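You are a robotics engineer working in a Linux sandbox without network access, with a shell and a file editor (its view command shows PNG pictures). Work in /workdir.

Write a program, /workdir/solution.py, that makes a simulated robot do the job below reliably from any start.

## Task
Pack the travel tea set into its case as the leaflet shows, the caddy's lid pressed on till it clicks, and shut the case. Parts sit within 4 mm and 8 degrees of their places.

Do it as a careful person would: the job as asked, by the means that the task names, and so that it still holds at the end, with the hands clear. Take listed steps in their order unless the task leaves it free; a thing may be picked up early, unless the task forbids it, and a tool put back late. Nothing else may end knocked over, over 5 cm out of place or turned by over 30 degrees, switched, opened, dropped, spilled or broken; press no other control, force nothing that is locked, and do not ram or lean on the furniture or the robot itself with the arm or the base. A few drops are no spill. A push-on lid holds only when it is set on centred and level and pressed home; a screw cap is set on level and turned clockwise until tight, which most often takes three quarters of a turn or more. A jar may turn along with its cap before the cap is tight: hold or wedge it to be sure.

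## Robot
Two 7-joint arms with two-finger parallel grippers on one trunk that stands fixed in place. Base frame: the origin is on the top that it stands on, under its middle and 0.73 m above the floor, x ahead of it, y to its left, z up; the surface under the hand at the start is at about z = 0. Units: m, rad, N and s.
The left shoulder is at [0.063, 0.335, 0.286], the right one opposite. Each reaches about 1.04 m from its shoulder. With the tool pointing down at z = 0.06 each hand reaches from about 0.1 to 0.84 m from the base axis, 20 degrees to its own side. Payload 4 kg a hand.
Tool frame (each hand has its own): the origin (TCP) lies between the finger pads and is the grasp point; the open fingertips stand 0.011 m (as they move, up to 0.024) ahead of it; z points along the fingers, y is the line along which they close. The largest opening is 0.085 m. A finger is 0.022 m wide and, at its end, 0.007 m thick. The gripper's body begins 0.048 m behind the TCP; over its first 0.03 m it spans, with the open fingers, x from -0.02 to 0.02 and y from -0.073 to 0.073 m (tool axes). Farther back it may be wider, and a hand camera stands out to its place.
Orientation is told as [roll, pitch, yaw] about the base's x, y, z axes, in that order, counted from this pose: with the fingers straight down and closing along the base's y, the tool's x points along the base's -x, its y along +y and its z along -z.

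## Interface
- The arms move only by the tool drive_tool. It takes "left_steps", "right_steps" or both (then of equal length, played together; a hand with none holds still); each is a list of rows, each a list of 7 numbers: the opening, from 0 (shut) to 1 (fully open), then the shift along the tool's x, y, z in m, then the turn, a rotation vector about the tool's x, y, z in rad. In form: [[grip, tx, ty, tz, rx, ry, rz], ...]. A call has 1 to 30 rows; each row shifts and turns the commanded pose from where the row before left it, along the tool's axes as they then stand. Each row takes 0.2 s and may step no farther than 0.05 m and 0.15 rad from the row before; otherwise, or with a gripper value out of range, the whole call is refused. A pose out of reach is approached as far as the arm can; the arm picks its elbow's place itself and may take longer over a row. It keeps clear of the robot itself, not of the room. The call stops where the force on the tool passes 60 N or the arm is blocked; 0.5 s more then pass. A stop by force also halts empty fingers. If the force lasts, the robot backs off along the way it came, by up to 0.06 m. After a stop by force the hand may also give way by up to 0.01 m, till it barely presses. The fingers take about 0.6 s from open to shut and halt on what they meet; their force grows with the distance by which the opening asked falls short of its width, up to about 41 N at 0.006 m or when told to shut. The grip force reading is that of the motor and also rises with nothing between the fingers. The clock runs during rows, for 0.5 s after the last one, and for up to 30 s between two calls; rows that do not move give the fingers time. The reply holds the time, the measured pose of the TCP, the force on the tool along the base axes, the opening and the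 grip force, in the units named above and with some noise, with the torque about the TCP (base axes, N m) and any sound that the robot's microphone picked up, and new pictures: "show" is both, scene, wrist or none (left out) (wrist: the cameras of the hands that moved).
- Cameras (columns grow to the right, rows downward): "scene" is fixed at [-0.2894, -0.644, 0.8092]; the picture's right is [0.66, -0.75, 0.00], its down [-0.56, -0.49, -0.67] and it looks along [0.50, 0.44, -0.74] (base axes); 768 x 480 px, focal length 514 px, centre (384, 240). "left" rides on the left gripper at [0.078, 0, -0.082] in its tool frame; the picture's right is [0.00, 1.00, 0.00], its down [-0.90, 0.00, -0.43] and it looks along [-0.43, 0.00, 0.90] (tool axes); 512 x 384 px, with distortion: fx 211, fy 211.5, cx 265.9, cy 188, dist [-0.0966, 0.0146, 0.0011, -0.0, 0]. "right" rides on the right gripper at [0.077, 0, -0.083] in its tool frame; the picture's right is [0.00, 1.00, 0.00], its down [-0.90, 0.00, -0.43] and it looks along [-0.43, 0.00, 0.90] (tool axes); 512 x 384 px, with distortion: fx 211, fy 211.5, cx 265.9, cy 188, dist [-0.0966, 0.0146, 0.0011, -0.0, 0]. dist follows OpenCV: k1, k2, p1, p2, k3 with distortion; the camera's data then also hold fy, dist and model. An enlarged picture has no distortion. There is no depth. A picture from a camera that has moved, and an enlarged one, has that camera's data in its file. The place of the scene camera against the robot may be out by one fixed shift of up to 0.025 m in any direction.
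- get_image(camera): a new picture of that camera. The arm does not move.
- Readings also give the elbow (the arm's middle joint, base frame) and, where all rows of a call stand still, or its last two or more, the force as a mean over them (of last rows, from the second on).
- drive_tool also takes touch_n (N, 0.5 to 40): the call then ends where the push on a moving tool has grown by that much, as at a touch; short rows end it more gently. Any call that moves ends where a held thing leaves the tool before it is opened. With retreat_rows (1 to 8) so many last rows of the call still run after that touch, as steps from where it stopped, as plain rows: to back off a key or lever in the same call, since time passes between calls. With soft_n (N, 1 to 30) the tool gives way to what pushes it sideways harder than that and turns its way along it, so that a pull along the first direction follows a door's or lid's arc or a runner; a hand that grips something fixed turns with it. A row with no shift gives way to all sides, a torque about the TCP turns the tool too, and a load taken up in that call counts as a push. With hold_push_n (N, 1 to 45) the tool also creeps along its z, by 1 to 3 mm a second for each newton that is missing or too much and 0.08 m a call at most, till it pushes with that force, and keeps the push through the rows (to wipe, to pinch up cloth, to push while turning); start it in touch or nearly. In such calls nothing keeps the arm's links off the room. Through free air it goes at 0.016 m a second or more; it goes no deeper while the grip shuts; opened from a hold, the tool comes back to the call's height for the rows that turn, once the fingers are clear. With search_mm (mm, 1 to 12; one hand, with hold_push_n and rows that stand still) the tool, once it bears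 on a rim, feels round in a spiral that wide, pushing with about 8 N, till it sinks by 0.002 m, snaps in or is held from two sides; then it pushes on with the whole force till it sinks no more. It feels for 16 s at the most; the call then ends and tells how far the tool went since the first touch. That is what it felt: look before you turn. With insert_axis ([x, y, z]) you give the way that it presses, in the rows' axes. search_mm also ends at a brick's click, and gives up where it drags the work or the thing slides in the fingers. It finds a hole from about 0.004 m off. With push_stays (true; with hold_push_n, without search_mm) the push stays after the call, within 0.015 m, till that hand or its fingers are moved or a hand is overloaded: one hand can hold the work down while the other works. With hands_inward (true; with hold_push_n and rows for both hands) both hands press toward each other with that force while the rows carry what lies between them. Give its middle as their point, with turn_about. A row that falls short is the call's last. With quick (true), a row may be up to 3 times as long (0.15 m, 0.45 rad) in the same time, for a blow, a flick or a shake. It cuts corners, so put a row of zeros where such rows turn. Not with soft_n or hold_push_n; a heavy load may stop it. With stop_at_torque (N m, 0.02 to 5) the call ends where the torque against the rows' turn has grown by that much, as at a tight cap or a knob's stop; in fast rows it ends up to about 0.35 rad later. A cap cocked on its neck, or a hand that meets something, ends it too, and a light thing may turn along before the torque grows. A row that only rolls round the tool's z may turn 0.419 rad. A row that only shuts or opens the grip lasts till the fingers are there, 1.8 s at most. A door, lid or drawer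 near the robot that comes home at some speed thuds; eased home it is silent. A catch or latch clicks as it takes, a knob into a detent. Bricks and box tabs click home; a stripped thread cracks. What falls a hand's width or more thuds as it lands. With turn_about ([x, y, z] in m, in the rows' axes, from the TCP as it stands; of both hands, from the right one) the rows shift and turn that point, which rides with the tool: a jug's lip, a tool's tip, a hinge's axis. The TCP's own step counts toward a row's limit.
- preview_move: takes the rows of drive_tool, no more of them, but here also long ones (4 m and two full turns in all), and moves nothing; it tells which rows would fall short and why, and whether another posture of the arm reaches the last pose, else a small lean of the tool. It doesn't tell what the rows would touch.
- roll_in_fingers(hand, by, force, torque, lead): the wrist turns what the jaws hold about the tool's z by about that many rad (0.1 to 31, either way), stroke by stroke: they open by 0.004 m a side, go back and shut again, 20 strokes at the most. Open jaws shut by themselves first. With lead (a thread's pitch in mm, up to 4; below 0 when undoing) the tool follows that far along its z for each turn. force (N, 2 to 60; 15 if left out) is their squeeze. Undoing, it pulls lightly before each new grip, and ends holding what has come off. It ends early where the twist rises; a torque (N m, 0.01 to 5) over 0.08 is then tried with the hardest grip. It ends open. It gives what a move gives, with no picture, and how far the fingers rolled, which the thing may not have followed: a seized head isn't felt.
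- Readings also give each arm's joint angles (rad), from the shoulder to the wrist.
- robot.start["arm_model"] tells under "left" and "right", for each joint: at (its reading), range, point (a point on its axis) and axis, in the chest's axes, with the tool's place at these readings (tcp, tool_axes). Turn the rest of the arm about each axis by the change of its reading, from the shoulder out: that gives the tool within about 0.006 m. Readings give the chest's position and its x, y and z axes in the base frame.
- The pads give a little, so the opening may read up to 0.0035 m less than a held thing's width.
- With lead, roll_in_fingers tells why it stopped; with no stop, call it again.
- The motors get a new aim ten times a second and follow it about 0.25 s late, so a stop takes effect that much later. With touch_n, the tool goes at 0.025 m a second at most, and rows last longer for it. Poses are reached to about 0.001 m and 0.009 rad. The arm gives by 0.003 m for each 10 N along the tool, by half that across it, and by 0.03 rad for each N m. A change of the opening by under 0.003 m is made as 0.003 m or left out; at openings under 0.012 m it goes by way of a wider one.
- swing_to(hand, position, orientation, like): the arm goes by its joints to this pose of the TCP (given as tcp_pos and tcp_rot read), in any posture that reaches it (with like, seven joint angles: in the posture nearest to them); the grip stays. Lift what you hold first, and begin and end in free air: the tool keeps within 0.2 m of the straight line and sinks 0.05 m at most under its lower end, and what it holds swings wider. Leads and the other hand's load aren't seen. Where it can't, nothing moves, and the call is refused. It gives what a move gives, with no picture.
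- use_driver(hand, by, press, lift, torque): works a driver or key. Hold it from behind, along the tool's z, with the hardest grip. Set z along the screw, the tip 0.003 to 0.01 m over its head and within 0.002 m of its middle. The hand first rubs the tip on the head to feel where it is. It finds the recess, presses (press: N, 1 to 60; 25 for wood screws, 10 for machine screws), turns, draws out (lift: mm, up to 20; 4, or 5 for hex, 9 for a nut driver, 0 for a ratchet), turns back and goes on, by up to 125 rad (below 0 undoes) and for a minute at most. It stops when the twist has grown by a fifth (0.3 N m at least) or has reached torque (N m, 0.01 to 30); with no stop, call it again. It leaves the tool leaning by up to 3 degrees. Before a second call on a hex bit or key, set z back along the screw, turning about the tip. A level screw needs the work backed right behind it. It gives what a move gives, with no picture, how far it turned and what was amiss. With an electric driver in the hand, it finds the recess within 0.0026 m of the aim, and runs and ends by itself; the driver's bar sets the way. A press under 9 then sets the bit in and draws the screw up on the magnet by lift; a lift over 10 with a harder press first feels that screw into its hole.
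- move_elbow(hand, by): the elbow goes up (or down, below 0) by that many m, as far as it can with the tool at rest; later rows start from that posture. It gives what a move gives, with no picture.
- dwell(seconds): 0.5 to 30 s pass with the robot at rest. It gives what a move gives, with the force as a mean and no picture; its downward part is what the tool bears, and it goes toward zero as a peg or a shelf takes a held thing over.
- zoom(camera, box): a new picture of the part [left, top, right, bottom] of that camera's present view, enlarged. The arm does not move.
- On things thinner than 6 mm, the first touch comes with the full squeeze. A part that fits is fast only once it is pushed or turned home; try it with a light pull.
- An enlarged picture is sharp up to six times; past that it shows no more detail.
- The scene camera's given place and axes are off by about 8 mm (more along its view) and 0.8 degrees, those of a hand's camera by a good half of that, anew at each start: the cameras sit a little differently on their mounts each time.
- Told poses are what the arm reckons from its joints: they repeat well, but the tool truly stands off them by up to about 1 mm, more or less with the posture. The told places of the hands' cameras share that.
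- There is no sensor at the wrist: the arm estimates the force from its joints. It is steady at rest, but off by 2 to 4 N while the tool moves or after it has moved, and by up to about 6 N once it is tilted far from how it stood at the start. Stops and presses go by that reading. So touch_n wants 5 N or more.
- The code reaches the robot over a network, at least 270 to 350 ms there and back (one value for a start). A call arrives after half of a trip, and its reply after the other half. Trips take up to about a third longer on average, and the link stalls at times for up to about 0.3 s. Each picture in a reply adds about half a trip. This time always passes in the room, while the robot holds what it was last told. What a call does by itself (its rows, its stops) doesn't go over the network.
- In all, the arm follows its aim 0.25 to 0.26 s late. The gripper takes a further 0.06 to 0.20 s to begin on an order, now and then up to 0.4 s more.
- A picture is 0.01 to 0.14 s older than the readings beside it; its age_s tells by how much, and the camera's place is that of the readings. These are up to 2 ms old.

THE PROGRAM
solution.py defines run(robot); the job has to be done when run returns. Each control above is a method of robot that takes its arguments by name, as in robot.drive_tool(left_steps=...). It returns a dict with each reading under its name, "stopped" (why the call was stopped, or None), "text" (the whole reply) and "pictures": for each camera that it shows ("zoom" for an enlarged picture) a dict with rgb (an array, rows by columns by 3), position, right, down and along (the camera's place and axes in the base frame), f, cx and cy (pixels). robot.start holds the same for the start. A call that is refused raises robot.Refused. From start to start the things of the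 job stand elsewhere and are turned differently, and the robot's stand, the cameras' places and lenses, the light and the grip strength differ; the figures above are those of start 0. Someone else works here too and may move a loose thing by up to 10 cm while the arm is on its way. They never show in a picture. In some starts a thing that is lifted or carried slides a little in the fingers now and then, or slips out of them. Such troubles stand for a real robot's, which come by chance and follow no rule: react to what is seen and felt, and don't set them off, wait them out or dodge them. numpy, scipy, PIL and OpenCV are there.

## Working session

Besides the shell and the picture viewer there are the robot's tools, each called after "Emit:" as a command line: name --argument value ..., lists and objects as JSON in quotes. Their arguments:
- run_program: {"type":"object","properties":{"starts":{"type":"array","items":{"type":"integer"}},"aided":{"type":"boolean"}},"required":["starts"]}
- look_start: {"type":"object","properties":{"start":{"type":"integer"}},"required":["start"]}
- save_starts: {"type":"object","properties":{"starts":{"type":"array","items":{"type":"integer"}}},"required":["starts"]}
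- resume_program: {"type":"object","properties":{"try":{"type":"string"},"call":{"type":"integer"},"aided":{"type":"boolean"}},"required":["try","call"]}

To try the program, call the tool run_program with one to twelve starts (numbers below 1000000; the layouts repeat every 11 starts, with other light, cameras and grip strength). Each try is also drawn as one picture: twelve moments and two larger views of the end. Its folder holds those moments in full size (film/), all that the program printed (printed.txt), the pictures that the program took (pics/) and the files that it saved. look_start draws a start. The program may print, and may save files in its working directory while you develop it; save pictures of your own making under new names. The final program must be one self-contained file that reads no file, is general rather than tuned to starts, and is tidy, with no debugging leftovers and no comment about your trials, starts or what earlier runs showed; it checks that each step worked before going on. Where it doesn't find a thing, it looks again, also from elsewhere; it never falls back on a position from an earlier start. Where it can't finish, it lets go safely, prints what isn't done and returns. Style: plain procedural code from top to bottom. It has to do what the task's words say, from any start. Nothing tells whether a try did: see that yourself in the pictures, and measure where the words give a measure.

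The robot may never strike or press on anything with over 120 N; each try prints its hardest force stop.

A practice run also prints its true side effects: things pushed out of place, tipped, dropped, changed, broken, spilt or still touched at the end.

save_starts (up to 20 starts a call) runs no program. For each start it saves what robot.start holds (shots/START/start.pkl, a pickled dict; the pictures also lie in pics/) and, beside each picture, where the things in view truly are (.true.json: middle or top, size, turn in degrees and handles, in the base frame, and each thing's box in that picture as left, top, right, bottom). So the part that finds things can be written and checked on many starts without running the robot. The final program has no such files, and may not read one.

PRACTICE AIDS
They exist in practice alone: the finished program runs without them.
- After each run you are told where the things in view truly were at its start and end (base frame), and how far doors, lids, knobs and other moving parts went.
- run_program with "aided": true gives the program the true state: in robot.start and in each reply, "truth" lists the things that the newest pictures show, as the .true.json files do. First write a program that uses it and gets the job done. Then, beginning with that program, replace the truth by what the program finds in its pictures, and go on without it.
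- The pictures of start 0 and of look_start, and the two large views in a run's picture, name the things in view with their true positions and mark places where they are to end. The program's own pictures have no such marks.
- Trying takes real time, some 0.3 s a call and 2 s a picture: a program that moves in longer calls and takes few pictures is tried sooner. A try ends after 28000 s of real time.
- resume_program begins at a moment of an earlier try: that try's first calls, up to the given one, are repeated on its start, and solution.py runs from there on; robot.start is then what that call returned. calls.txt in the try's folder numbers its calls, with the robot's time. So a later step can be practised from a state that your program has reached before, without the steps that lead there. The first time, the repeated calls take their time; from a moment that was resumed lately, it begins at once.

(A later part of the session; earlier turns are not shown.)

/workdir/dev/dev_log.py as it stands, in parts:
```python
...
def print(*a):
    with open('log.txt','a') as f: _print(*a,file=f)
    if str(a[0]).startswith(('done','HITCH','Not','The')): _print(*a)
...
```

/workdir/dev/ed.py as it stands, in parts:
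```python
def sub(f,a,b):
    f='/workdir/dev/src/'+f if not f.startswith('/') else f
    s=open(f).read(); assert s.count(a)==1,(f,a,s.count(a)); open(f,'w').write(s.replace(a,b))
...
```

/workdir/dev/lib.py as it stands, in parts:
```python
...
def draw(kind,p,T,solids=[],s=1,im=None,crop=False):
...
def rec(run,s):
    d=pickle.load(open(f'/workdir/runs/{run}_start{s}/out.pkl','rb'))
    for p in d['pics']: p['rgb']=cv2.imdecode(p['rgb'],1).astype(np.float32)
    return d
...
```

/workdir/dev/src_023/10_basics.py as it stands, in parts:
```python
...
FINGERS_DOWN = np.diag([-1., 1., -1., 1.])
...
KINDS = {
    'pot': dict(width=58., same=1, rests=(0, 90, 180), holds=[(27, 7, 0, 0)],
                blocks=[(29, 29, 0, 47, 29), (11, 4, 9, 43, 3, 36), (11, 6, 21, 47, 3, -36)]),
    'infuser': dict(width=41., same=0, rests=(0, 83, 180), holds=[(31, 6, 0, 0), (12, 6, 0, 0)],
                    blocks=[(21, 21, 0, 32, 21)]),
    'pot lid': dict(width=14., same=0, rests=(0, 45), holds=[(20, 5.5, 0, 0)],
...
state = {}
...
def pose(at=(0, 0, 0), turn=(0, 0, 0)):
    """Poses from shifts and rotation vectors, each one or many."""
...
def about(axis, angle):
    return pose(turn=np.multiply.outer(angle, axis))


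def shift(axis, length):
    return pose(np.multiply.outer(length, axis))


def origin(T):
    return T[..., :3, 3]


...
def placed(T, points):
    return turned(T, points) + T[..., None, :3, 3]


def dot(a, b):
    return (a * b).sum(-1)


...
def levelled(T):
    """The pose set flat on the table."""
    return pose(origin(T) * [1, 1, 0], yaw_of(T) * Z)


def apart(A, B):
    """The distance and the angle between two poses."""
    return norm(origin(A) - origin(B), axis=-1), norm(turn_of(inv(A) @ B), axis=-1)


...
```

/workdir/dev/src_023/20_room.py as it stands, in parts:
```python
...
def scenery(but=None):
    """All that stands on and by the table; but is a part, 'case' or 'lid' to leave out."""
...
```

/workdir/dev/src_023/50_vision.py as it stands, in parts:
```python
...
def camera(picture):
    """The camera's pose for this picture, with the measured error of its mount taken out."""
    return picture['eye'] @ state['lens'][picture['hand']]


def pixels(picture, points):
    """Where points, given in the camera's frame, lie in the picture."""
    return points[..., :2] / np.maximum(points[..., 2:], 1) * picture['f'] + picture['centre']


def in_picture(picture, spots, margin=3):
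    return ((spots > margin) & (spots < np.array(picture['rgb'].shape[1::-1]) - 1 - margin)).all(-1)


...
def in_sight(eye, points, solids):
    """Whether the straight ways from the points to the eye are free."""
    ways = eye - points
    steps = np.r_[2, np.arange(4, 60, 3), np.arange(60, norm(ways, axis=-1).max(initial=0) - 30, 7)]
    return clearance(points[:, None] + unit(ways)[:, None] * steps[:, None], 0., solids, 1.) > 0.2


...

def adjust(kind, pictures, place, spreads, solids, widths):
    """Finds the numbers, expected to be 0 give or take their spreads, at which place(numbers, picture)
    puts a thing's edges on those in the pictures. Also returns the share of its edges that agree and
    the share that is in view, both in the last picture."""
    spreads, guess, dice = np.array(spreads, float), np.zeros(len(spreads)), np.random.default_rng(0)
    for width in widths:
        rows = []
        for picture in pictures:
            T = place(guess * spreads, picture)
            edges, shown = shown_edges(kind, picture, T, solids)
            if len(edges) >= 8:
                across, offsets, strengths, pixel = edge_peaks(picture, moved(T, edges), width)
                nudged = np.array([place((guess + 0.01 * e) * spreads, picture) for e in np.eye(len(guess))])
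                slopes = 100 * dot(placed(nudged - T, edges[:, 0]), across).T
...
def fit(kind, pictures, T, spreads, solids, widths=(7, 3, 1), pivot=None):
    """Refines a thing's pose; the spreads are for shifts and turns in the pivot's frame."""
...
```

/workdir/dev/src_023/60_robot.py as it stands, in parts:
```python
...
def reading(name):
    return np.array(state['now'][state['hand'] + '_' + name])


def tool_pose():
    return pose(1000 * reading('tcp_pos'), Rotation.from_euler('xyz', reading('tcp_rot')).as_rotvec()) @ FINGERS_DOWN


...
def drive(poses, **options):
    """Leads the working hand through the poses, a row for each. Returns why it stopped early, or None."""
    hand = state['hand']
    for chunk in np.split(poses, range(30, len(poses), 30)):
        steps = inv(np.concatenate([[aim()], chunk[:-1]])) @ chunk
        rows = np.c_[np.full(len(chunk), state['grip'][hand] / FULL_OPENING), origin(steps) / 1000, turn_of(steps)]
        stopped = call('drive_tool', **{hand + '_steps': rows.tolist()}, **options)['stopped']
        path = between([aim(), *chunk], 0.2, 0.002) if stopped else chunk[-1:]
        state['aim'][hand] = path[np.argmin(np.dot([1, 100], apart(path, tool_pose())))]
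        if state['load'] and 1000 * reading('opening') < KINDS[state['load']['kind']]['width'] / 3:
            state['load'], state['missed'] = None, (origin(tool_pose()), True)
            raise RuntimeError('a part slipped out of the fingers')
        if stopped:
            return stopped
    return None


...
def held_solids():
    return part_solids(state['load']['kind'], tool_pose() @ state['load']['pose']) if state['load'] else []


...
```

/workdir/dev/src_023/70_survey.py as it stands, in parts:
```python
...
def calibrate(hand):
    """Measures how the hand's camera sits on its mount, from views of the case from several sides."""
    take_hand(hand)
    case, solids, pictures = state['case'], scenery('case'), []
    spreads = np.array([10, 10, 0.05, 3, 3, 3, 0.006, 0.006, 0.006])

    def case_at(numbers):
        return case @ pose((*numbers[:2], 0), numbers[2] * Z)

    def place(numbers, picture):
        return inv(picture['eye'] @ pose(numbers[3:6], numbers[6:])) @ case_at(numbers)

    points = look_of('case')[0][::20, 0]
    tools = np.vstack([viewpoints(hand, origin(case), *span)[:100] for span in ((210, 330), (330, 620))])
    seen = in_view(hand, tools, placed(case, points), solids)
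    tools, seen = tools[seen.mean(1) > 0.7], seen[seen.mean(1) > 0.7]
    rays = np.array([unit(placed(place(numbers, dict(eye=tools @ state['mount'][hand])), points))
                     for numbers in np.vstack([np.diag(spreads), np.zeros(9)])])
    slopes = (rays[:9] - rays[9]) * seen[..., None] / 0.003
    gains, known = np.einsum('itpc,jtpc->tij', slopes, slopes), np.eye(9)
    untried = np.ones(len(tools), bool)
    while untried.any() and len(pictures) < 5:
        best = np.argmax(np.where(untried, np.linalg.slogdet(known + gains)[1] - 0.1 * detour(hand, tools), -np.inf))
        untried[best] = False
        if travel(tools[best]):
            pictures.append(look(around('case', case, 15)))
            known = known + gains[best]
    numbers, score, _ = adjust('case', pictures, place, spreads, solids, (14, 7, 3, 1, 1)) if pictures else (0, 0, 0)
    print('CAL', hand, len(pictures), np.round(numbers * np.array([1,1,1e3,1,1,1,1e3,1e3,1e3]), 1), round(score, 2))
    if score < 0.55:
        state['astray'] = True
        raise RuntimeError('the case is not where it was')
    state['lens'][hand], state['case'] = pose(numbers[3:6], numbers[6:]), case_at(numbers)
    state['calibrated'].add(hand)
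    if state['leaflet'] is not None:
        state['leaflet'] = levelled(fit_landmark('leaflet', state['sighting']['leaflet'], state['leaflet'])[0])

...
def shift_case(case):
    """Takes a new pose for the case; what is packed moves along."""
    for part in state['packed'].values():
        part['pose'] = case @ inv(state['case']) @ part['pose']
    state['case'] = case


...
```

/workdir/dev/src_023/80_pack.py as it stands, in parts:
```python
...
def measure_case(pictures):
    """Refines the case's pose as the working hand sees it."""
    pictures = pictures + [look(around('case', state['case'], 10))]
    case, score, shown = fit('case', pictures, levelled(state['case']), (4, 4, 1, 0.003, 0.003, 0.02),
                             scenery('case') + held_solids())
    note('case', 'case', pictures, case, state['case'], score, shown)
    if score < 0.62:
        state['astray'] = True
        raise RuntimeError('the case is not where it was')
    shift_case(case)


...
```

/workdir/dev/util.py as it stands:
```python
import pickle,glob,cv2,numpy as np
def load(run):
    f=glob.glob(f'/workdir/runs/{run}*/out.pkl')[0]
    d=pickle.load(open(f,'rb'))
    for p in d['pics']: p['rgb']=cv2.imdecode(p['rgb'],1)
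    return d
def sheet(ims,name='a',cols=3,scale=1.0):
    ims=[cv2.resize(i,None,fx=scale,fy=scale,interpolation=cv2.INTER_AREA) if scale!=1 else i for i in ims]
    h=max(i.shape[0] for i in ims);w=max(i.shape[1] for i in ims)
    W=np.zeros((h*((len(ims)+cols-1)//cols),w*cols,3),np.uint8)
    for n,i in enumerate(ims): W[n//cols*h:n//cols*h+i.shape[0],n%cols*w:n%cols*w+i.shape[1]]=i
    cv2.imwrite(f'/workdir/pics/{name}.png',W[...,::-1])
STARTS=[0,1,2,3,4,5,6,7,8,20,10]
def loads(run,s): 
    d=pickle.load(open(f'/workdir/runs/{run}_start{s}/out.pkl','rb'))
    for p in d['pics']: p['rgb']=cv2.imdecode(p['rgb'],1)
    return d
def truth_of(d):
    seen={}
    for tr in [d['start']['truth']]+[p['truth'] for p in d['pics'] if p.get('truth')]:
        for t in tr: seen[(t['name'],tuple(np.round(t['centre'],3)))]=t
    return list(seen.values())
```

```bash
cd /workdir/runs; head -30 023_start43/log.txt; echo; grep -n -B8 -A3 "HITCH #363" 023_start35/log.txt; grep -A8 "HITCH #370" 023_start35/log.txt; echo; grep -B6 -A6 "HITCH #359" 023_start40/log.txt; echo; grep -B6 -A6 "HITCH #51" 023_start41/log.txt; grep -B6 -A3 "HITCH #177" 023_start41/log.txt
```

```text
SWUNG TO (np.float64(0.6721233433581537), np.float64(0.002041061254004481)) [-1.    0.16  0.    1.45 -0.    1.53  0.01] [-1.    0.16  0.    1.45  0.    1.53 -0.  ]
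SWUNG TO (np.float64(0.6834367826086524), np.float64(0.002445531283404896)) [-1.01  0.16 -0.01  1.45  0.    1.54  0.01] [-1.    0.16  0.    1.45  0.    1.53  0.  ]
   locate leaflet #12 pic [1] [513.  135.2  -1. ] [ -0.2   0.5 -90.1] score 0.78 shown 1.00
   locate case #20 pic [3] [ 294.7 -241.5  -14.9] [  0.5  -0.6 -82.9] score 0.82 shown 1.00
CAL right 5 [ -4.4   0.4  12.4  -4.5   0.4 -15.8   0.1  -7.8 -14.6] 0.12
HITCH #35 the case is not where it was
   locate case #40 pic [10] [ 290.9 -228.5  -14. ] [  0.8   0.6 -82.4] score 0.90 shown 1.00
UNWIND #51 1.16 20 [ 0.27 -0.18  0.95  1.55  0.01  1.72 -1.98] [-0.89 -0.07  0.    1.53 -0.13  1.74 -1.78]
SWUNG TO (np.float64(0.16160205245028259), np.float64(0.0043102119066239855)) [-0.75 -0.08  0.13  1.54 -0.12  1.73 -1.79] [-0.89 -0.07  0.    1.53 -0.13  1.74 -1.78]
CAL right 5 [  5.4   3.2 -17.2  -2.9   1.4  -5.7   8.7   2.    3.7] 0.12
HITCH #58 the case is not where it was
   locate case #63 pic [17] [ 291.1 -228.8  -14.2] [  0.8   0.5 -82.4] score 0.90 shown 1.00
CAL right 5 [  5.3   1.7 -15.4  -1.7   2.4  -4.5   9.3  -0.1   1.7] 0.13
HITCH #81 the case is not where it was
   locate case #86 pic [24] [ 291.3 -228.6  -14.1] [  0.8   0.5 -82.4] score 0.90 shown 1.00
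UNWIND #94 1.14 19 [ 0.25 -0.17  0.95  1.55  0.01  1.73 -1.97] [-0.89 -0.07  0.    1.53 -0.13  1.74 -1.78]
SWUNG TO (np.float64(0.22353354486650684), np.float64(0.003302077297066327)) [-0.87 -0.07  0.02  1.53 -0.12  1.74 -1.78] [-0.89 -0.07  0.    1.53 -0.13  1.74 -1.78]
CAL right 5 [  4.2   1.8 -18.2  -2.9   1.8  -3.9   7.5   0.3   4.3] 0.18
HITCH #101 the case is not where it was
   locate case #106 pic [31] [ 290.8 -228.6  -14.1] [  0.8   0.5 -82.4] score 0.90 shown 1.00
CAL right 5 [  3.1   4.2 -22.4   0.3   0.9  -0.2  10.1  -8.9   7.2] 0.18
HITCH #121 the case is not where it was
   locate case #126 pic [38] [ 290.8 -228.8  -14.4] [  0.8   0.5 -82.4] score 0.90 shown 1.00
UNWIND #138 1.18 22 [ 0.29 -0.18  0.97  1.55  0.02  1.73 -1.99] [-0.89 -0.07  0.    1.53 -0.13  1.74 -1.78]
SWUNG TO (np.float64(0.3253860959888792), np.float64(0.0030044314904194842)) [-0.83 -0.07  0.07  1.54 -0.12  1.74 -1.78] [-0.89 -0.07  0.    1.53 -0.13  1.74 -1.78]
CAL right 5 [  4.1   3.1 -14.   -1.4   0.8  -6.3   5.   -8.8  -0.3] 0.19
HITCH #145 the case is not where it was
   locate case #150 pic [45] [ 291.1 -228.6  -14. ] [  0.8   0.5 -82.4] score 0.89 shown 1.00
CAL right 5 [  3.4   4.  -20.2  -1.2   0.6  -3.7   9.1  -5.9   2.1] 0.17
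HITCH #168 the case is not where it was

123-LOWER #343 cup drop 0.0 left 2.2 False [ 0.3 -0.1  2.2] [1.1 0.3 5.8]
124-   measure cup #347 pic [91] [ 1.1 -0.9  0.5] [ 0.  -0.1 -0.3] score 0.83 shown 0.75
125-SEATED cup [ 1.  -0.9  0.5] [ 0.  -0.1  0. ]
126-FETCH scoop right 10.9 38 32
127-   again scoop #352 pic [92] [ 1.2 -1.6  1.4] [-2.2 -1.  -0.3] score 0.70 shown 1.00
128-   measure scoop #355 pic [93] [-0.5 -0.1  0.4] [ 0.6  0.1 -0.1] score 0.75 shown 1.00
129-   load scoop #362 pic [94] [0.3 1.  0.5] [1.2 0.1 0.2] score 0.81 shown 0.96
130-   case case #363 pic [94, 95] [ 0.1 -0.2 -0.1] [0.1 0.  0.1] score 0.59 shown 0.21
131:HITCH #363 the case is not where it was
132-   locate case #367 pic [97] [ 309.2 -123.3   -0.2] [   0.4   -0.1 -163. ] score 0.76 shown 0.69
133-   load scoop #369 pic [98] [ 0.4 -0.3 -0.7] [ 0.  -0.   0.2] score 0.83 shown 0.96
134-   case case #370 pic [98, 99] [0.1 0.1 0.4] [0.1 0.  0.2] score 0.59 shown 0.21
HITCH #370 the case is not where it was
   locate case #374 pic [101] [ 309.2 -123.3    0. ] [   0.3    0.  -163. ] score 0.74 shown 0.71
   load scoop #376 pic [102] [ 0.3 -0.1  0.1] [-0.  -0.  -0.1] score 0.82 shown 0.97
   case case #377 pic [102, 103] [0.4 0.1 0.3] [0.1 0.  0.1] score 0.59 shown 0.20
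HITCH #377 the case is not where it was
   locate case #381 pic [105] [ 309.3 -123.2   -0.1] [   0.3   -0.  -163. ] score 0.74 shown 0.71
   load scoop #383 pic [106] [-0.3  0.4  0.2] [0.1 0.1 0.1] score 0.83 shown 0.96
   case case #384 pic [106, 107] [1.2 0.4 0.3] [0.  0.2 0.1] score 0.61 shown 0.21
HITCH #384 the case is not where it was

OFF 2.9927254572078423 0.004597255442623648 [ 0.45 -0.23  0.68  2.08  0.16  1.19 -0.04]
FETCH cup right 4.7 32 32
   again cup #349 pic [98] [ 2.3 -0.2  0. ] [-0.2 -0.4 -0. ] score 0.86 shown 1.00
   measure cup #352 pic [99] [ 0.1 -0.6  0. ] [-0.1 -0.  -0. ] score 0.84 shown 1.00
   load cup #358 pic [100] [ 0.5 -0.5  0.7] [0.2 0.1 0.2] score 0.81 shown 0.99
   case case #359 pic [100, 101] [-0.6 -1.2  0. ] [-0.  -0.  -0.2] score 0.56 shown 0.35
HITCH #359 the case is not where it was
   locate case #364 pic [103] [ 318.9 -122.4    0.4] [   0.1   -0.3 -168.1] score 0.79 shown 0.81
   load cup #366 pic [104] [-0.5 -0.8 -0.8] [-0.2 -0.  -1.6] score 0.86 shown 0.98
   case case #367 pic [104, 105] [-0.7 -0.6 -0.2] [ 0.2 -0.1 -0. ] score 0.94 shown 0.73
   measure cup #367 pic [104] [ 0.2 -0.8  0. ] [0.1 0.  0.5] score 0.92 shown 0.39
LOWER #373 cup drop 0.0 left 1.5 False [ 0.5 -0.3  1.5] [-1.5  1.6  4. ]
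   measure cup #377 pic [106] [0.2 1.  0.9] [-0.2 -0.2 -0. ] score 0.84 shown 0.73

SWUNG TO (np.float64(0.20620102106363852), np.float64(0.004111831163103258)) [-0.99  0.16  0.01  1.45  0.    1.53 -0.  ] [-1.    0.16  0.    1.45  0.    1.53 -0.  ]
SWUNG TO (np.float64(0.24148442075168206), np.float64(0.005567286975051854)) [-1.    0.16  0.01  1.45 -0.01  1.53  0.01] [-1.    0.16  0.    1.45  0.    1.53  0.  ]
   locate leaflet #12 pic [1] [404.2 174.7  -0.2] [ -0.8   1.4 -89.1] score 0.83 shown 1.00
   locate case #20 pic [3] [ 469.1 -332.4   -4.1] [ -0.2   0.9 109.6] score 0.85 shown 1.00
CAL right 5 [  1.6  -3.   10.3   2.4  -0.6  -4.8   1.6  -5.3 -11. ] 0.88
CAL left 5 [ 1.   0.8 -6.1  2.9  0.5 -1.   1.8  2.2 -2.1] 0.46
HITCH #51 the case is not where it was
   locate case #55 pic [15] [ 466.6 -329.5   -1.8] [  0.2   0.4 109.6] score 0.90 shown 1.00
CAL left 5 [-1.  -3.4  4.3  1.3  1.  -1.   2.8  8.4 -0.6] 0.87
VIEW left [ 298. -155.  365.] [ 520. -200.   30.] 72 ['pot', 'infuser', 'pot lid', 'pitcher', 'caddy', 'caddy lid', 'cup', 'scoop']
VIEW right [ 246. -469.  324.] [ 360. -440.   30.] 98 ['pot', 'infuser', 'pot lid', 'pitcher', 'caddy', 'caddy lid', 'cup', 'scoop']
   found? pitcher #80 pic [25] [ 324.1 -519.9    8.7] [   0.4   -0.1 -146.1] score 0.78 shown 0.54
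   found? caddy lid #82 pic [27] [ 223.1 -624.9    7.1] [ 3.6 -0.3 -1.4] score 0.88 shown 0.87
LOWER #164 infuser drop 6.0 left 0.8 False [-0.5  0.1  6.8] [ 1.   0.8 -0.7]
   measure infuser #168 pic [64] [0.  0.6 0. ] [ 0.1  0.3 -0. ] score 0.97 shown 0.73
SEATED infuser [0.1 0.5 0. ] [0.1 0.3 0. ]
FETCH pot lid right 1.0 3 0
   again pot lid #173 pic [65] [ 1.9 -2.8  3. ] [2.7 0.2 0. ] score 0.84 shown 1.00
   measure pot lid #176 pic [66] [ 1.6 -1.   1.2] [-0.1  0.7 -0. ] score 0.20 shown 0.70
HITCH #177 the pot lid could not be gripped
VIEW right [197.  53. 411.] [160. 120.  30.] 61 ['pot lid']
   found? pot lid #181 pic [68] [175.8  57.7   9.3] [0.3 0.  0. ] score 0.86 shown 0.76
FETCH pot lid right 0.7 0 0
```

```bash
cd /workdir/runs; grep -B5 -A14 "HITCH #113" 023_start34/log.txt; grep -A14 "^#113 " 023_start34/texts.txt;  grep -B5 -A8 "HITCH #101" 023_start39/log.txt; grep -A14 "^#101 " 023_start39/texts.txt; grep -B6 -A3 "HITCH #154" 023_start34/log.txt
```

```text
   found? pitcher #101 pic [50] [ 363.7 -290.9    9.3] [ -0.2  -0.1 -75.9] score 0.88 shown 0.64
   found? scoop #102 pic [51] [ 232.1 -445.7    8.2] [  1.7  14.7 170.3] score 0.77 shown 0.56
FETCH pot right 3.0 8 8
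   again pot #106 pic [52] [0.7 1.1 1.4] [-0.   0.6 -0. ] score 0.84 shown 1.00
   measure pot #109 pic [53] [ 0.  -0.1 -0. ] [-0.2 -0.2 -0.1] score 0.87 shown 1.00
HITCH #113 the arm met something on its way
HITCH #114 a part slipped out of the fingers
   locate case #118 pic [55] [ 236.5 -112.7    0.9] [  0.1   0.2 177.7] score 0.86 shown 1.00
VIEW right [431. 181. 356.] [360. 200.  30.] 43 ['pot']
   found? pot #121 pic [57] [371.8 184.2   8. ] [ -0.9  -0.4 -54.2] score 0.85 shown 0.84
FETCH pot right 3.5 17 16
   again pot #124 pic [58] [-1.8  1.2  0.7] [0.5 0.9 0.3] score 0.83 shown 1.00
   measure pot #127 pic [59] [ 0.1 -0.2  0.1] [-0.  -0.1 -0.1] score 0.85 shown 1.00
   load pot #132 pic [60] [-1.4  0.5 -0.1] [ 0.1 -0.   0.1] score 0.88 shown 1.00
   case case #133 pic [60, 61] [0.4 0.1 0.5] [ 0.1  0.  -0. ] score 0.83 shown 0.55
LOWER #139 pot drop 0.0 left 1.4 False [0.2 0.2 1.4] [0.3 1.7 1.5]
   measure pot #143 pic [62] [-0.3 -0.  -0.2] [-0.1  0.3 -0.3] score 0.89 shown 0.87
SEATED pot [-0.2  0.  -0.2] [-0.1  0.3 -0.3]
FETCH infuser left 5.3 0 0
   again infuser #150 pic [63] [ 0.5  0.3 -0. ] [-0.1  0.  -0. ] score 0.88 shown 1.00
#113 drive_tool {"right_steps": 3}
time_s: 249.1
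right_tcp_pos: [0.3723, 0.1836, 0.0877]
right_tcp_rot: [0.0, -0.133, -0.943]
right_wrist_force: [0.4, -0.3, 1.4]
right_moment: [0.07, 0.12, -0.03]
right_opening: 0.036
right_finger_force: 2.5
right_joint angles: [1.007, 0.942, -0.169, 1.105, 0.274, 1.178, 0.974]
right_elbow: [0.2459, -0.046, 0.5341]
right joints allow a turn about the tool's z of: [4.712, -2.443]
stopped in row 3 (right hand): the held thing left the tool; the commanded pose is now the measured one
#114 drive_tool {"right_steps": 5}
time_s: 250.9
right_tcp_pos: [0.3723, 0.1833, 0.251]
   found? scoop #87 pic [32] [ 173.7 -460.3    7.5] [-0.1  0.5 16.8] score 0.77 shown 0.69
   found? caddy lid #90 pic [35] [ 278.2 -536.4    6.4] [-0.3 -1.4 -0.1] score 0.86 shown 0.82
FETCH pot right 3.3 8 8
   again pot #95 pic [36] [ 0.4 -0.9  0.5] [ 0.2 -0.   0. ] score 0.82 shown 1.00
   measure pot #98 pic [37] [-0.3 -0.2  0.5] [-0.3 -0.1  0.2] score 0.84 shown 1.00
HITCH #101 the arm met something on its way
HITCH #102 a part slipped out of the fingers
   locate case #107 pic [39] [ 277.4 -189.5    0.1] [ -0.    1.  172.2] score 0.84 shown 1.00
VIEW right [219. 143. 355.] [280. 160.  30.] 79 ['pot']
   found? pot #111 pic [41] [275.1 171.4   7.9] [-0.1  0.2 90.5] score 0.81 shown 0.68
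UNWIND #115 0.91 19 [ 0.83 -0.26  0.68  1.83  0.13  1.46 -1.07] [-0.08 -0.18  0.    1.82 -0.04  1.46 -0.81]
SWUNG TO (np.float64(0.6370637617392375), np.float64(0.0036755904587989626)) [-0.07 -0.18  0.01  1.82 -0.04  1.46 -0.81] [-0.08 -0.18  0.    1.82 -0.04  1.46 -0.81]
FETCH pot left 3.8 8 8
   again pot #123 pic [42] [-0.4  0.8  0.9] [ 0.3 -0.1  0. ] score 0.88 shown 1.00
#101 drive_tool {"right_steps": 3}
time_s: 219.5
right_tcp_pos: [0.2757, 0.1711, 0.0876]
right_tcp_rot: [0.005, -0.138, 1.85]
right_wrist_force: [-0.6, -0.5, 0.0]
right_moment: [0.18, -0.09, 0.0]
right_opening: 0.0283
right_finger_force: 3.0
right_joint angles: [1.351, 0.744, 0.405, 1.581, -0.513, 0.829, -2.004]
right_elbow: [0.128, -0.051, 0.594]
right joints allow a turn about the tool's z of: [1.396, -6.283]
stopped in row 3 (right hand): the held thing left the tool; the commanded pose is now the measured one
#102 drive_tool {"right_steps": 5}
time_s: 222.1
right_tcp_pos: [0.2756, 0.171, 0.2496]
LOWER #139 pot drop 0.0 left 1.4 False [0.2 0.2 1.4] [0.3 1.7 1.5]
   measure pot #143 pic [62] [-0.3 -0.  -0.2] [-0.1  0.3 -0.3] score 0.89 shown 0.87
SEATED pot [-0.2  0.  -0.2] [-0.1  0.3 -0.3]
FETCH infuser left 5.3 0 0
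   again infuser #150 pic [63] [ 0.5  0.3 -0. ] [-0.1  0.  -0. ] score 0.88 shown 1.00
   measure infuser #153 pic [64] [-1.6  0.4  0.1] [-1.2  0.6  0. ] score 0.18 shown 1.00
HITCH #154 the infuser could not be gripped
VIEW left [360. 413. 283.] [360. 360.  30.] 44 ['infuser']
   found? infuser #157 pic [66] [325.7 318.4   8.5] [-0.2 -0.  -0. ] score 0.94 shown 0.90
FETCH infuser left 5.2 8 8
```

```bash
cd /workdir/dev; grep -h "^CAL" ../runs/0{19,20,21,22,23}_start*/log.txt | awk '$NF>0.7' | sed 's/[][]//g' | awk '{print $7,$8,$9,$10,$11,$12}' > /tmp/cal.txt; python -c "
import numpy as np
a=np.loadtxt('/tmp/cal.txt');print(len(a),a.std(0),np.abs(a).max(0))"
cat > t20.py <<'E'
from lib import *
d=rec('023',35);ims=[]
for dd,ids in ((d,(94,95)),(rec('023',40),(100,101))):
  for n in dd['notes']:
    if n['what']=='case' and tuple(n['pics'])==ids:
        state.update(pickle.loads(n['state']))
        state['now']={state['hand']+'_tcp_pos':origin(dd['pics'][ids[0]]['tool'])/1e3,state['hand']+'_tcp_rot':Rotation.from_matrix((dd['pics'][ids[0]]['tool']@FINGERS_DOWN)[:3,:3]).as_euler('xyz')}
        for i in ids: ims.append(draw('case',dd['pics'][i],n['T'],scenery('case')+held_solids(),1.5))
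sheet(ims,'a',2)
E
python t20.py
```

```text
70 [3.1941033  2.52665989 5.35595053 4.91715635 4.77807407 6.21880378] [ 8.2  6.9 16.4 14.1 10.8 14.9]
```

View /workdir/pics/a.png

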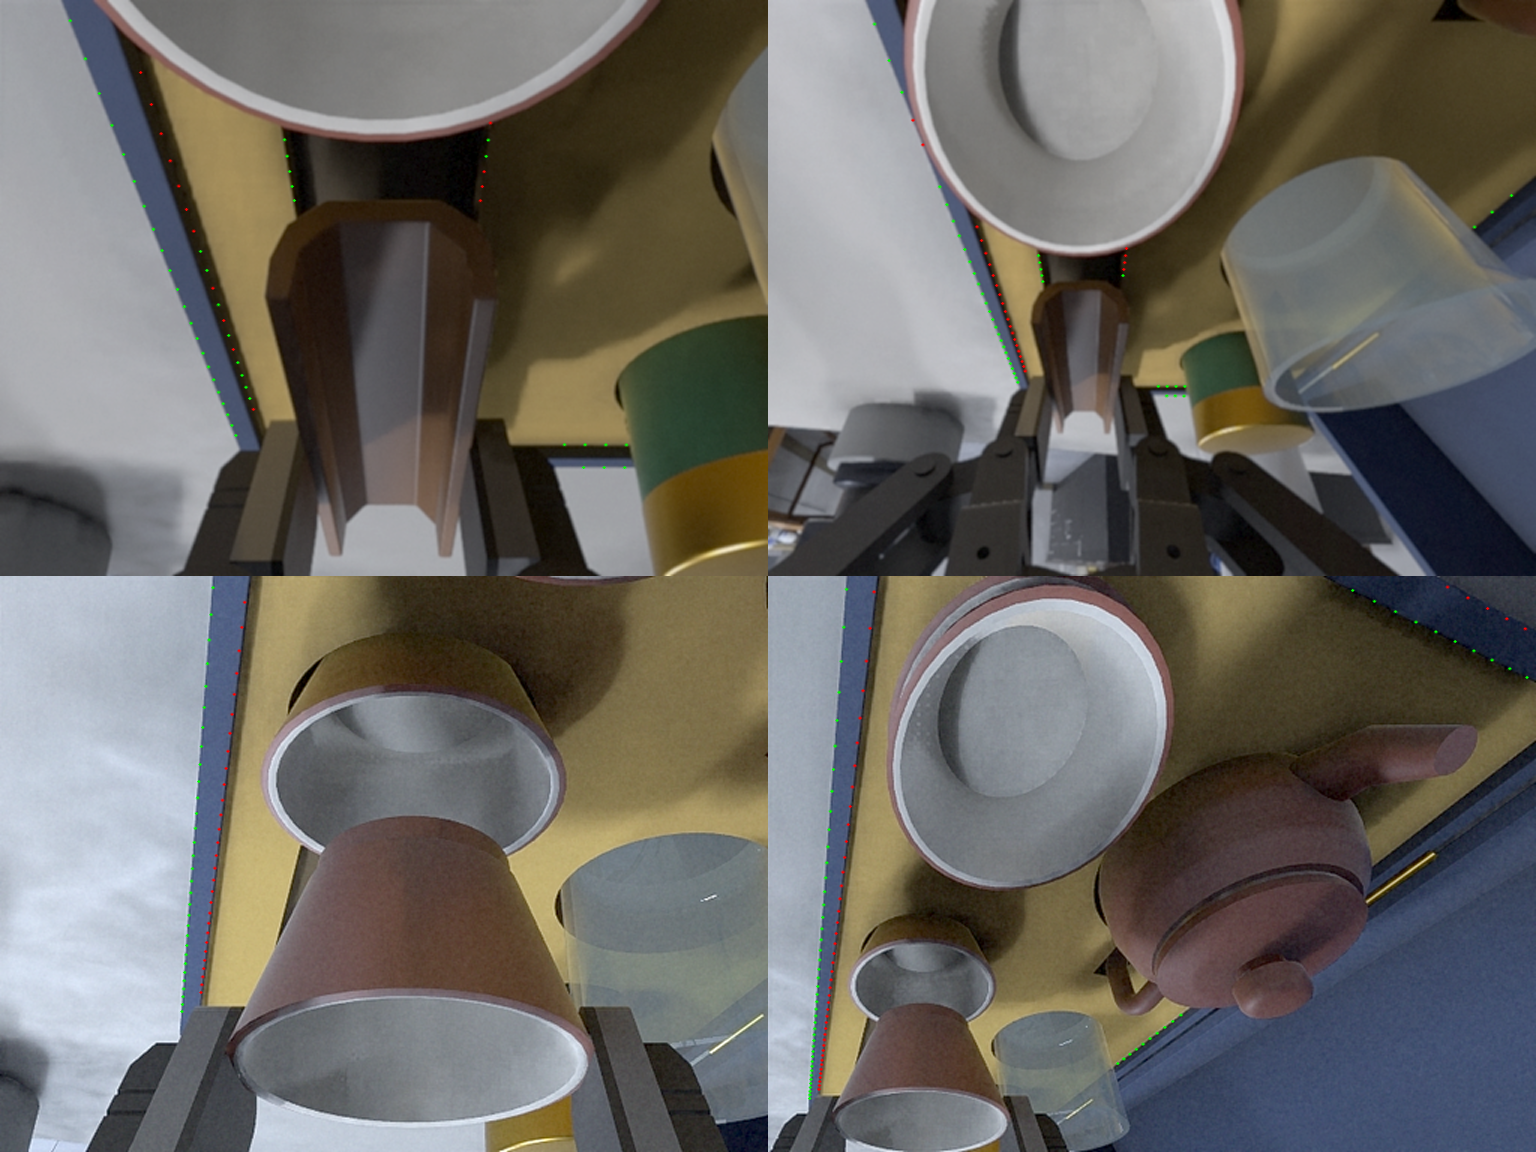

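```bash
cd /workdir/dev; cat > t21.py <<'E'
from lib import *
def setnow(p):
    h=state['hand'];state['now']={h+'_tcp_pos':origin(p['tool'])/1e3,h+'_tcp_rot':Rotation.from_matrix((p['tool']@FINGERS_DOWN)[:3,:3]).as_euler('xyz')}
rng=np.random.default_rng(int(sys.argv[1]));out=[]
for s in list(range(33,43))[int(sys.argv[1])::2]:
  d=rec('023',s)
  for n in d['notes']:
    if n['what']=='case':
        state.update(pickle.loads(n['state']));P=[d['pics'][i] for i in n['pics']];setnow(P[-1])
        c0=state['case'];r=[]
        for k in range(4):
            a=rng.uniform(0,7);m=rng.uniform(15,100)*(k>0)
            shift_case(pose(m*np.array([np.cos(a),np.sin(a),0]))@c0@about(Z,rng.normal()*0.1*(k>1)))
            T,sc,sh=fit('case',P,levelled(state['case']),(4,4,1,0.003,0.003,0.02),scenery('case')+held_solids())
            e=apart(T,n['T'])[0]
            r.append(sc if k==0 or e>3 else np.nan)
            if k==0: sh0=sh
        out.append([s,len(state['packed']),sh0,*r])
np.save(f'/tmp/c{sys.argv[1]}.npy',out)
E
export OMP_NUM_THREADS=1; python t21.py 0 & python t21.py 1; wait; python - <<'E'
import numpy as np
np.set_printoptions(precision=2,suppress=True,linewidth=200)
a=np.vstack([np.load(f'/tmp/c{i}.npy') for i in (0,1)])
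print(a[np.argsort(a[:,3])][:22,:4].T)
m=a[:,4:].ravel();sh=np.repeat(a[:,2],3);k=np.argsort(-np.nan_to_num(m))[:16];print(len(m));print(m[k]);print(sh[k])
E
```

```text
[[40.   35.   35.   35.   35.   35.   35.   35.   39.   33.   35.   40.   33.   35.   41.   39.   33.   35.   33.   35.   42.   39.  ]
 [ 9.   10.   10.   10.   10.   10.   10.   10.    9.   10.    9.   10.    1.   11.   11.   10.   10.    0.    6.    3.   11.   11.  ]
 [ 0.35  0.21  0.21  0.22  0.2   0.21  0.21  0.21  0.38  0.22  0.16  0.32  0.5   0.94  0.88  0.21  0.19  0.37  0.57  0.66  0.95  0.95]
 [ 0.56  0.59  0.59  0.59  0.59  0.6   0.61  0.62  0.62  0.63  0.68  0.71  0.75  0.76  0.76  0.76  0.77  0.77  0.78  0.79  0.79  0.8 ]]
387
[0.75 0.7  0.67 0.64 0.63 0.62 0.61 0.61 0.6  0.6  0.57 0.57 0.56 0.53 0.52 0.52]
[0.25 0.27 0.58 0.25 0.6  0.53 0.76 0.51 0.73 0.67 0.22 0.37 0.21 0.45 0.49 0.51]
```

```bash
cd /workdir/dev; cat > t22.py <<'E'
from lib import *
import matplotlib
E
cat > t22.py <<'E'
from lib import *
# mean colour profile across the walls at z=30, by viewing angle
acc={}
for s in (33,36,37,38,40,42):
  d=rec('023',s)
  for n in d['notes']:
    if n['what']=='case' and n['score']>0.8:
        state.update(pickle.loads(n['state']))
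        for i in n['pics']:
            p=d['pics'][i];T=n['T'];eye=origin(inv(T)@camera(p))
            for w,(out,reach,span) in enumerate(((X,125,55*Y),(-X,125,55*Y),(-Y,72,110*X))):
                for t in np.linspace(-1,1,9):
                    m=reach*out+30*Z+t*span;v=eye-m
                    if norm(v)>200: continue
                    pts=placed(T,m+np.arange(-6,12,0.1)[:,None]*out)
                    U=pixels(p,placed(inv(camera(p)),pts))
                    if not in_picture(p,U).all() or not in_sight(origin(camera(p)),pts[::30]+2*Z,scenery('case')+p['fingers']).all(): continue
                    a=int(np.clip(np.round(dot(v,out)/v[2]*5),-6,6))
                    acc.setdefault((w//2,a),[]).append(cv2.remap(p['rgb'],U[None].astype(np.float32),None,cv2.INTER_LINEAR)[0])
im=np.zeros((26*30,180*5+120,3),np.uint8)
for (w,a),v in acc.items():
    r=(w*13+a+6)*30;im[r:r+28,120:]=np.repeat((255*(np.median(v,0)/255)**0.6)[None],5,1);cv2.putText(im,f'{w} {a/5} n{len(v)}',(2,r+20),0,0.5,(255,255,255))
for k in range(-6,12): im[::4,120+(k+6)*50]=(255,0,0) if k==0 else (255,255,255)
sheet([im],'a',1)
E
python t22.py
```

```text
(no output)
```

View /workdir/pics/a.png

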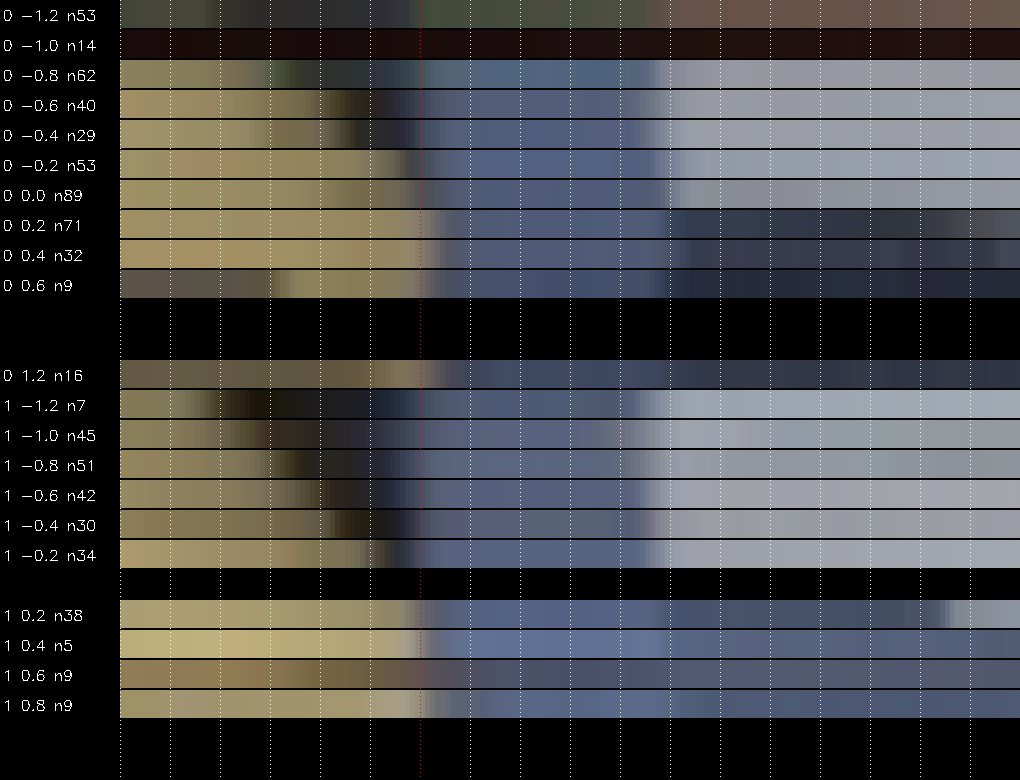

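```bash
cd /workdir/dev; cat ed.py; python - <<'E'
from ed import *
sub('50_vision','''def adjust(kind, pictures, place, spreads, solids, widths):
    """Finds the numbers, expected to be 0 give or take their spreads, at which place(numbers, picture)
    puts a thing's edges on those in the pictures. Also returns the share of its edges that agree and
    the share that is in view, both in the last picture."""
    spreads, guess, dice = np.array(spreads, float), np.zeros(len(spreads)), np.random.default_rng(0)
''','''def adjust(kind, pictures, place, spreads, solids, widths, start=0.):
    """Finds the numbers, expected to be 0 give or take their spreads, at which place(numbers, picture)
    puts a thing's edges on those in the pictures. Also returns the share of its edges that agree and
    the share that is in view, both in the last picture."""
    spreads, dice = np.array(spreads, float), np.random.default_rng(0)
    guess = start / spreads
''')
sub('80_pack','''    if score < 0.62:
        state['astray']''','''    if score < (0.5 if apart(case, state['case'])[0] < 2.5 else 0.62):
        state['astray']''')
sub('60_robot','''        if state['load'] and 1000 * reading('opening') < KINDS[state['load']['kind']]['width'] / 3:
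''','''        if state['load'] and ('left the tool' in str(stopped) or 1000 * reading('opening') < 4.5):
''')
E
grep -h "stopped in" ../runs/02[03]*/texts.txt | sed 's/[0-9.]\+/N/g' | sort | uniq -c | sort -rn | head
cat > t23.py <<'E'
from lib import *
rng=np.random.default_rng(1)
def groups(d):
    g=[]
    for p in d['pics']:
        st=pickle.loads(d['snaps'][p['call']-1])
        if st['case'] is not None and not st['astray'] and p['hand'] not in st['calibrated']:
            if g and g[-1][1][-1]['id']==p['id']-1 and g[-1][1][-1]['hand']==p['hand'] and len(g[-1][1])<5: g[-1][1].append(p)
            else: g.append((st,[p]))
    return g
def solve(pictures,mode):
    case,solids=state['case'],scenery('case')
    spreads=np.array([10,10,0.05,3.5,3.5,7,0.006,0.006,0.006])
    def case_at(n): return case@pose((*n[:2],0),n[2]*Z)
    def place(n,p): return inv(p['eye']@pose(n[3:6],n[6:]))@case_at(n)
    if mode==0: return adjust('case',pictures,place,spreads,solids,(14,7,3,1,1))[:2]
    if mode==1:
        n=0.
        for k in range(len(pictures)): n,sc,_=adjust('case',pictures[:k+1],place,spreads,solids,(18,10,4,1.5) if k<2 else (10,4,1,1),n)
        return n,sc
    if mode==2:
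        seen=[]
        for p in pictures:
            T,sc,_=max((fit('case',[p],case@shift(Z,dz),(10,10,8,0.01,0.01,0.03),solids,(18,10,4,1.5)) for dz in (-9,0,9)),key=lambda r:r[1])
            if sc>0.55: seen.append((p,placed(inv(camera(p))@T,corners)))
        def miss(n): return np.r_[np.ravel([placed(place(n*spreads,p),corners)-c for p,c in seen]),n]
        n=least_squares(miss,np.zeros(9),loss='soft_l1').x*spreads
        return adjust('case',pictures,place,spreads,solids,(5,2,1,1),n)[:2]
from scipy.optimize import least_squares
corners=np.array([(-100,0,26.),(100,-50,26),(100,50,26)])
for s in list(range(33,44))[int(sys.argv[1])::2]:
    d=rec('023',s)
    for st,P in groups(d)[:3]:
        state.update(st);line=f"{s} {P[0]['hand']:5s}"
        for rep in range(3):
            err=pose(rng.normal(size=3)*[3,3,6]*(rep>0),rng.normal(size=3)*0.005*(rep>0))
            Q=[dict(p,eye=p['eye']@err) for p in P];line+=' |'
            for mode in (0,1,2):
                t0=time.time();n,sc=solve(Q,mode);line+=' %.2f'%sc
            if rep==0: line+=' '+str((n[3:]*[1,1,1,1e3,1e3,1e3]).round(0))
        print(line)
E
export OMP_NUM_THREADS=1; python t23.py 0 > /tmp/a0 & python t23.py 1; wait; cat /tmp/a0
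```

```text
def sub(f,a,b):
    f='/workdir/dev/src/'+f if not f.startswith('/') else f
    s=open(f).read(); assert s.count(a)==1,(f,a,s.count(a)); open(f,'w').write(s.replace(a,b))
def cut(f,a,b,new):
    f='/workdir/dev/src/'+f if not f.startswith('/') else f
    s=open(f).read(); assert s.count(a)==1,(f,a,s.count(a)); i=s.index(a); j=s.index(b,i+1) if b else len(s); open(f,'w').write(s[:i]+new+s[j:])
     30 stopped in row N (right hand): the force on the tool changed by as much as was asked; the commanded pose now lies on the row's line, as far along as the tool got
      9 stopped in row N (left hand): the force on the tool changed by as much as was asked; the commanded pose now lies on the row's line, as far along as the tool got
      2 stopped in row N (right hand): the held thing left the tool; the commanded pose is now the measured one
      1 stopped in row N (left hand): the held thing left the tool; the commanded pose is now the measured oneTraceback (most recent call last):
  File "<stdin>", line 2, in <module>
  File "/workdir/dev/ed.py", line 3, in sub
    s=open(f).read(); assert s.count(a)==1,(f,a,s.count(a)); open(f,'w').write(s.replace(a,b))
      ~~~~^^^
FileNotFoundError: [Errno 2] No such file or directory: '/workdir/dev/src/50_vision'
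Traceback (most recent call last):
  File "/workdir/dev/t23.py", line 39, in <module>
    t0=time.time();n,sc=solve(Q,mode);line+=' %.2f'%sc
                        ~~~~~^^^^^^^^
  File "/workdir/dev/t23.py", line 19, in solve
    for k in range(len(pictures)): n,sc,_=adjust('case',pictures[:k+1],place,spreads,solids,(18,10,4,1.5) if k<2 else (10,4,1,1),n)
                                          ~~~~~~^^^^^^^^^^^^^^^^^^^^^^^^^^^^^^^^^^^^^^^^^^^^^^^^^^^^^^^^^^^^^^^^^^^^^^^^^^^^^^^^^^^
TypeError: adjust() takes 6 positional arguments but 7 were given
Traceback (most recent call last):
  File "/workdir/dev/t23.py", line 39, in <module>
    t0=time.time();n,sc=solve(Q,mode);line+=' %.2f'%sc
                        ~~~~~^^^^^^^^
  File "/workdir/dev/t23.py", line 19, in solve
    for k in range(len(pictures)): n,sc,_=adjust('case',pictures[:k+1],place,spreads,solids,(18,10,4,1.5) if k<2 else (10,4,1,1),n)
                                          ~~~~~~^^^^^^^^^^^^^^^^^^^^^^^^^^^^^^^^^^^^^^^^^^^^^^^^^^^^^^^^^^^^^^^^^^^^^^^^^^^^^^^^^^^
TypeError: adjust() takes 6 positional arguments but 7 were given
```

```bash
cd /workdir/dev; python - <<'E'
from ed import *
sub('50_vision.py','''def adjust(kind, pictures, place, spreads, solids, widths):
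    """Finds the numbers, expected to be 0 give or take their spreads, at which place(numbers, picture)
    puts a thing's edges on those in the pictures. Also returns the share of its edges that agree and
    the share that is in view, both in the last picture."""
    spreads, guess, dice = np.array(spreads, float), np.zeros(len(spreads)), np.random.default_rng(0)
''','''def adjust(kind, pictures, place, spreads, solids, widths, start=0.):
    """Finds the numbers, expected to be 0 give or take their spreads, at which place(numbers, picture)
    puts a thing's edges on those in the pictures. Also returns the share of its edges that agree and
    the share that is in view, both in the last picture."""
    spreads, dice = np.array(spreads, float), np.random.default_rng(0)
    guess = start / spreads
''')
sub('80_pack.py','''    if score < 0.62:
        state['astray']''','''    if score < (0.5 if apart(case, state['case'])[0] < 2.5 else 0.62):
        state['astray']''')
sub('60_robot.py','''        if state['load'] and 1000 * reading('opening') < KINDS[state['load']['kind']]['width'] / 3:
''','''        if 'now the measured' in str(stopped):
            state['aim'][hand] = tool_pose()
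        if state['load'] and ('left the tool' in str(stopped) or 1000 * reading('opening') < 4.5):
''')
E
export OMP_NUM_THREADS=1; python t23.py 0 > /tmp/a0 & python t23.py 1; wait; cat /tmp/a0
```

```text
34 right | 0.82 0.82 0.82 [ -3.  -2.  -2.  -2.   1. -15.] | 0.83 0.83 0.83 | 0.82 0.82 0.82
34 left  | 0.86 0.86 0.86 [ 3. -4. -0. -8.  9. -3.] | 0.86 0.86 0.86 | 0.85 0.85 0.85
36 right | 0.93 0.93 0.93 [-0.  4. -6. -0. -3.  5.] | 0.93 0.93 0.93 | 0.93 0.93 0.93
36 left  | 0.83 0.83 0.83 [2. 7. 0. 2. 2. 4.] | 0.83 0.83 0.83 | 0.83 0.83 0.83
38 right | 0.91 0.91 0.91 [  2.   6. -12.  -1.  -3.   2.] | 0.91 0.91 0.91 | 0.91 0.91 0.91
38 left  | 0.88 0.88 0.88 [ 7. -1. -4.  1.  4. -1.] | 0.87 0.87 0.87 | 0.88 0.88 0.88
40 right | 0.76 0.76 0.76 [ 4. -1. -5. 14.  4.  3.] | 0.76 0.76 0.76 | 0.75 0.75 0.75
40 left  | 0.87 0.87 0.87 [ 5.  3.  1. -8.  9.  5.] | 0.87 0.87 0.87 | 0.86 0.86 0.86
42 right | 0.81 0.81 0.81 [ -3.   1.   2.   1. -11.   0.] | 0.81 0.81 0.81 | 0.81 0.81 0.81
42 left  | 0.90 0.90 0.90 [  5.  -0. -10.   4.   1.   6.] | 0.90 0.90 0.90 | 0.90 0.90 0.90
33 right | 0.87 0.87 0.87 [-6. -0.  0.  9.  5.  4.] | 0.87 0.87 0.87 | 0.87 0.87 0.87
33 left  | 0.70 0.70 0.70 [ 4.  2. -3. 13.  5.  7.] | 0.70 0.70 0.70 | 0.70 0.70 0.70
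35 right | 0.72 0.72 0.72 [ 2.  5. -2. 10. -3.  8.] | 0.71 0.71 0.71 | 0.73 0.73 0.73
35 left  | 0.62 0.62 0.62 [  1.   0.  -9.   4.   4. -12.] | 0.62 0.62 0.62 | 0.62 0.62 0.62
37 right | 0.87 0.86 0.86 [-2. -2.  7.  5.  2.  3.] | 0.87 0.87 0.87 | 0.86 0.86 0.86
37 left  | 0.91 0.91 0.91 [ 2. -0.  3. -8.  3. -9.] | 0.91 0.91 0.91 | 0.91 0.91 0.91
39 right | 0.83 0.83 0.83 [-1. -2.  1. -1. -6.  5.] | 0.83 0.83 0.83 | 0.35 0.83 0.83
39 left  | 0.93 0.93 0.93 [ 2. -3.  3. 10.  6. -7.] | 0.93 0.93 0.93 | 0.93 0.93 0.93
41 right | 0.88 0.88 0.88 [  2.  -1.  -5.   2.  -5. -11.] | 0.88 0.88 0.88 | 0.88 0.88 0.88
41 left  | 0.46 0.46 0.46 [ 3.  0. -1.  2.  2. -2.] | 0.46 0.46 0.46 | 0.45 0.45 0.45
41 left  | 0.87 0.87 0.87 [ 1.  1. -1.  3.  8. -1.] | 0.87 0.87 0.87 | 0.87 0.87 0.87
43 right | 0.10 0.89 0.89 [ -5.   8. -13. -10.  -5.  -7.] | 0.12 0.89 0.89 | 0.12 0.88 0.88
43 right | 0.89 0.89 0.89 [ -4.   8. -13.  -9.  -5.  -7.] | 0.10 0.89 0.89 | 0.15 0.89 0.89
43 right | 0.12 0.87 0.87 [ -5.   8. -13.  -9.  -4.  -8.] | 0.89 0.87 0.87 | 0.10 0.87 0.87
```

```bash
cd /workdir/dev; python - <<'E'
from ed import *
sub('70_survey.py','''    numbers, score, _ = adjust('case', pictures, place, spreads, solids, (14, 7, 3, 1, 1)) if pictures else (0, 0, 0)
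''','''            widths = (18, 10, 4, 1.5) if len(pictures) < 3 else (10, 4, 1, 1)
            numbers, score, _ = adjust('case', pictures, place, spreads, solids, widths, numbers)
            scores.append(score)
    score = np.median(scores) if scores else 0
''')
sub('70_survey.py','''    untried = np.ones(len(tools), bool)
''','''    untried, numbers, scores = np.ones(len(tools), bool), np.zeros(9), []
''')
sub('70_survey.py','[10, 10, 0.05, 3, 3, 3, 0.006','[10, 10, 0.05, 3.5, 3.5, 7, 0.006')
E
cat > t24.py <<'E'
import sys;sys.argv=['',99]
exec(open('t23.py').read().split('for s in list')[0])
ims=[]
for s,g in ((41,1),(35,1)):
    d=rec('023',s);st,P=groups(d)[g];state.update(st);n,sc=solve(P,1)
    state['lens'][P[0]['hand']]=pose(n[3:6],n[6:]);c=state['case']@pose((*n[:2],0),n[2]*Z)
    ims+=[draw('case',p,c,scenery('case')) for p in P[2:]]
sheet(ims,'a',3)
E
python t24.py
```

```text
(no output)
```

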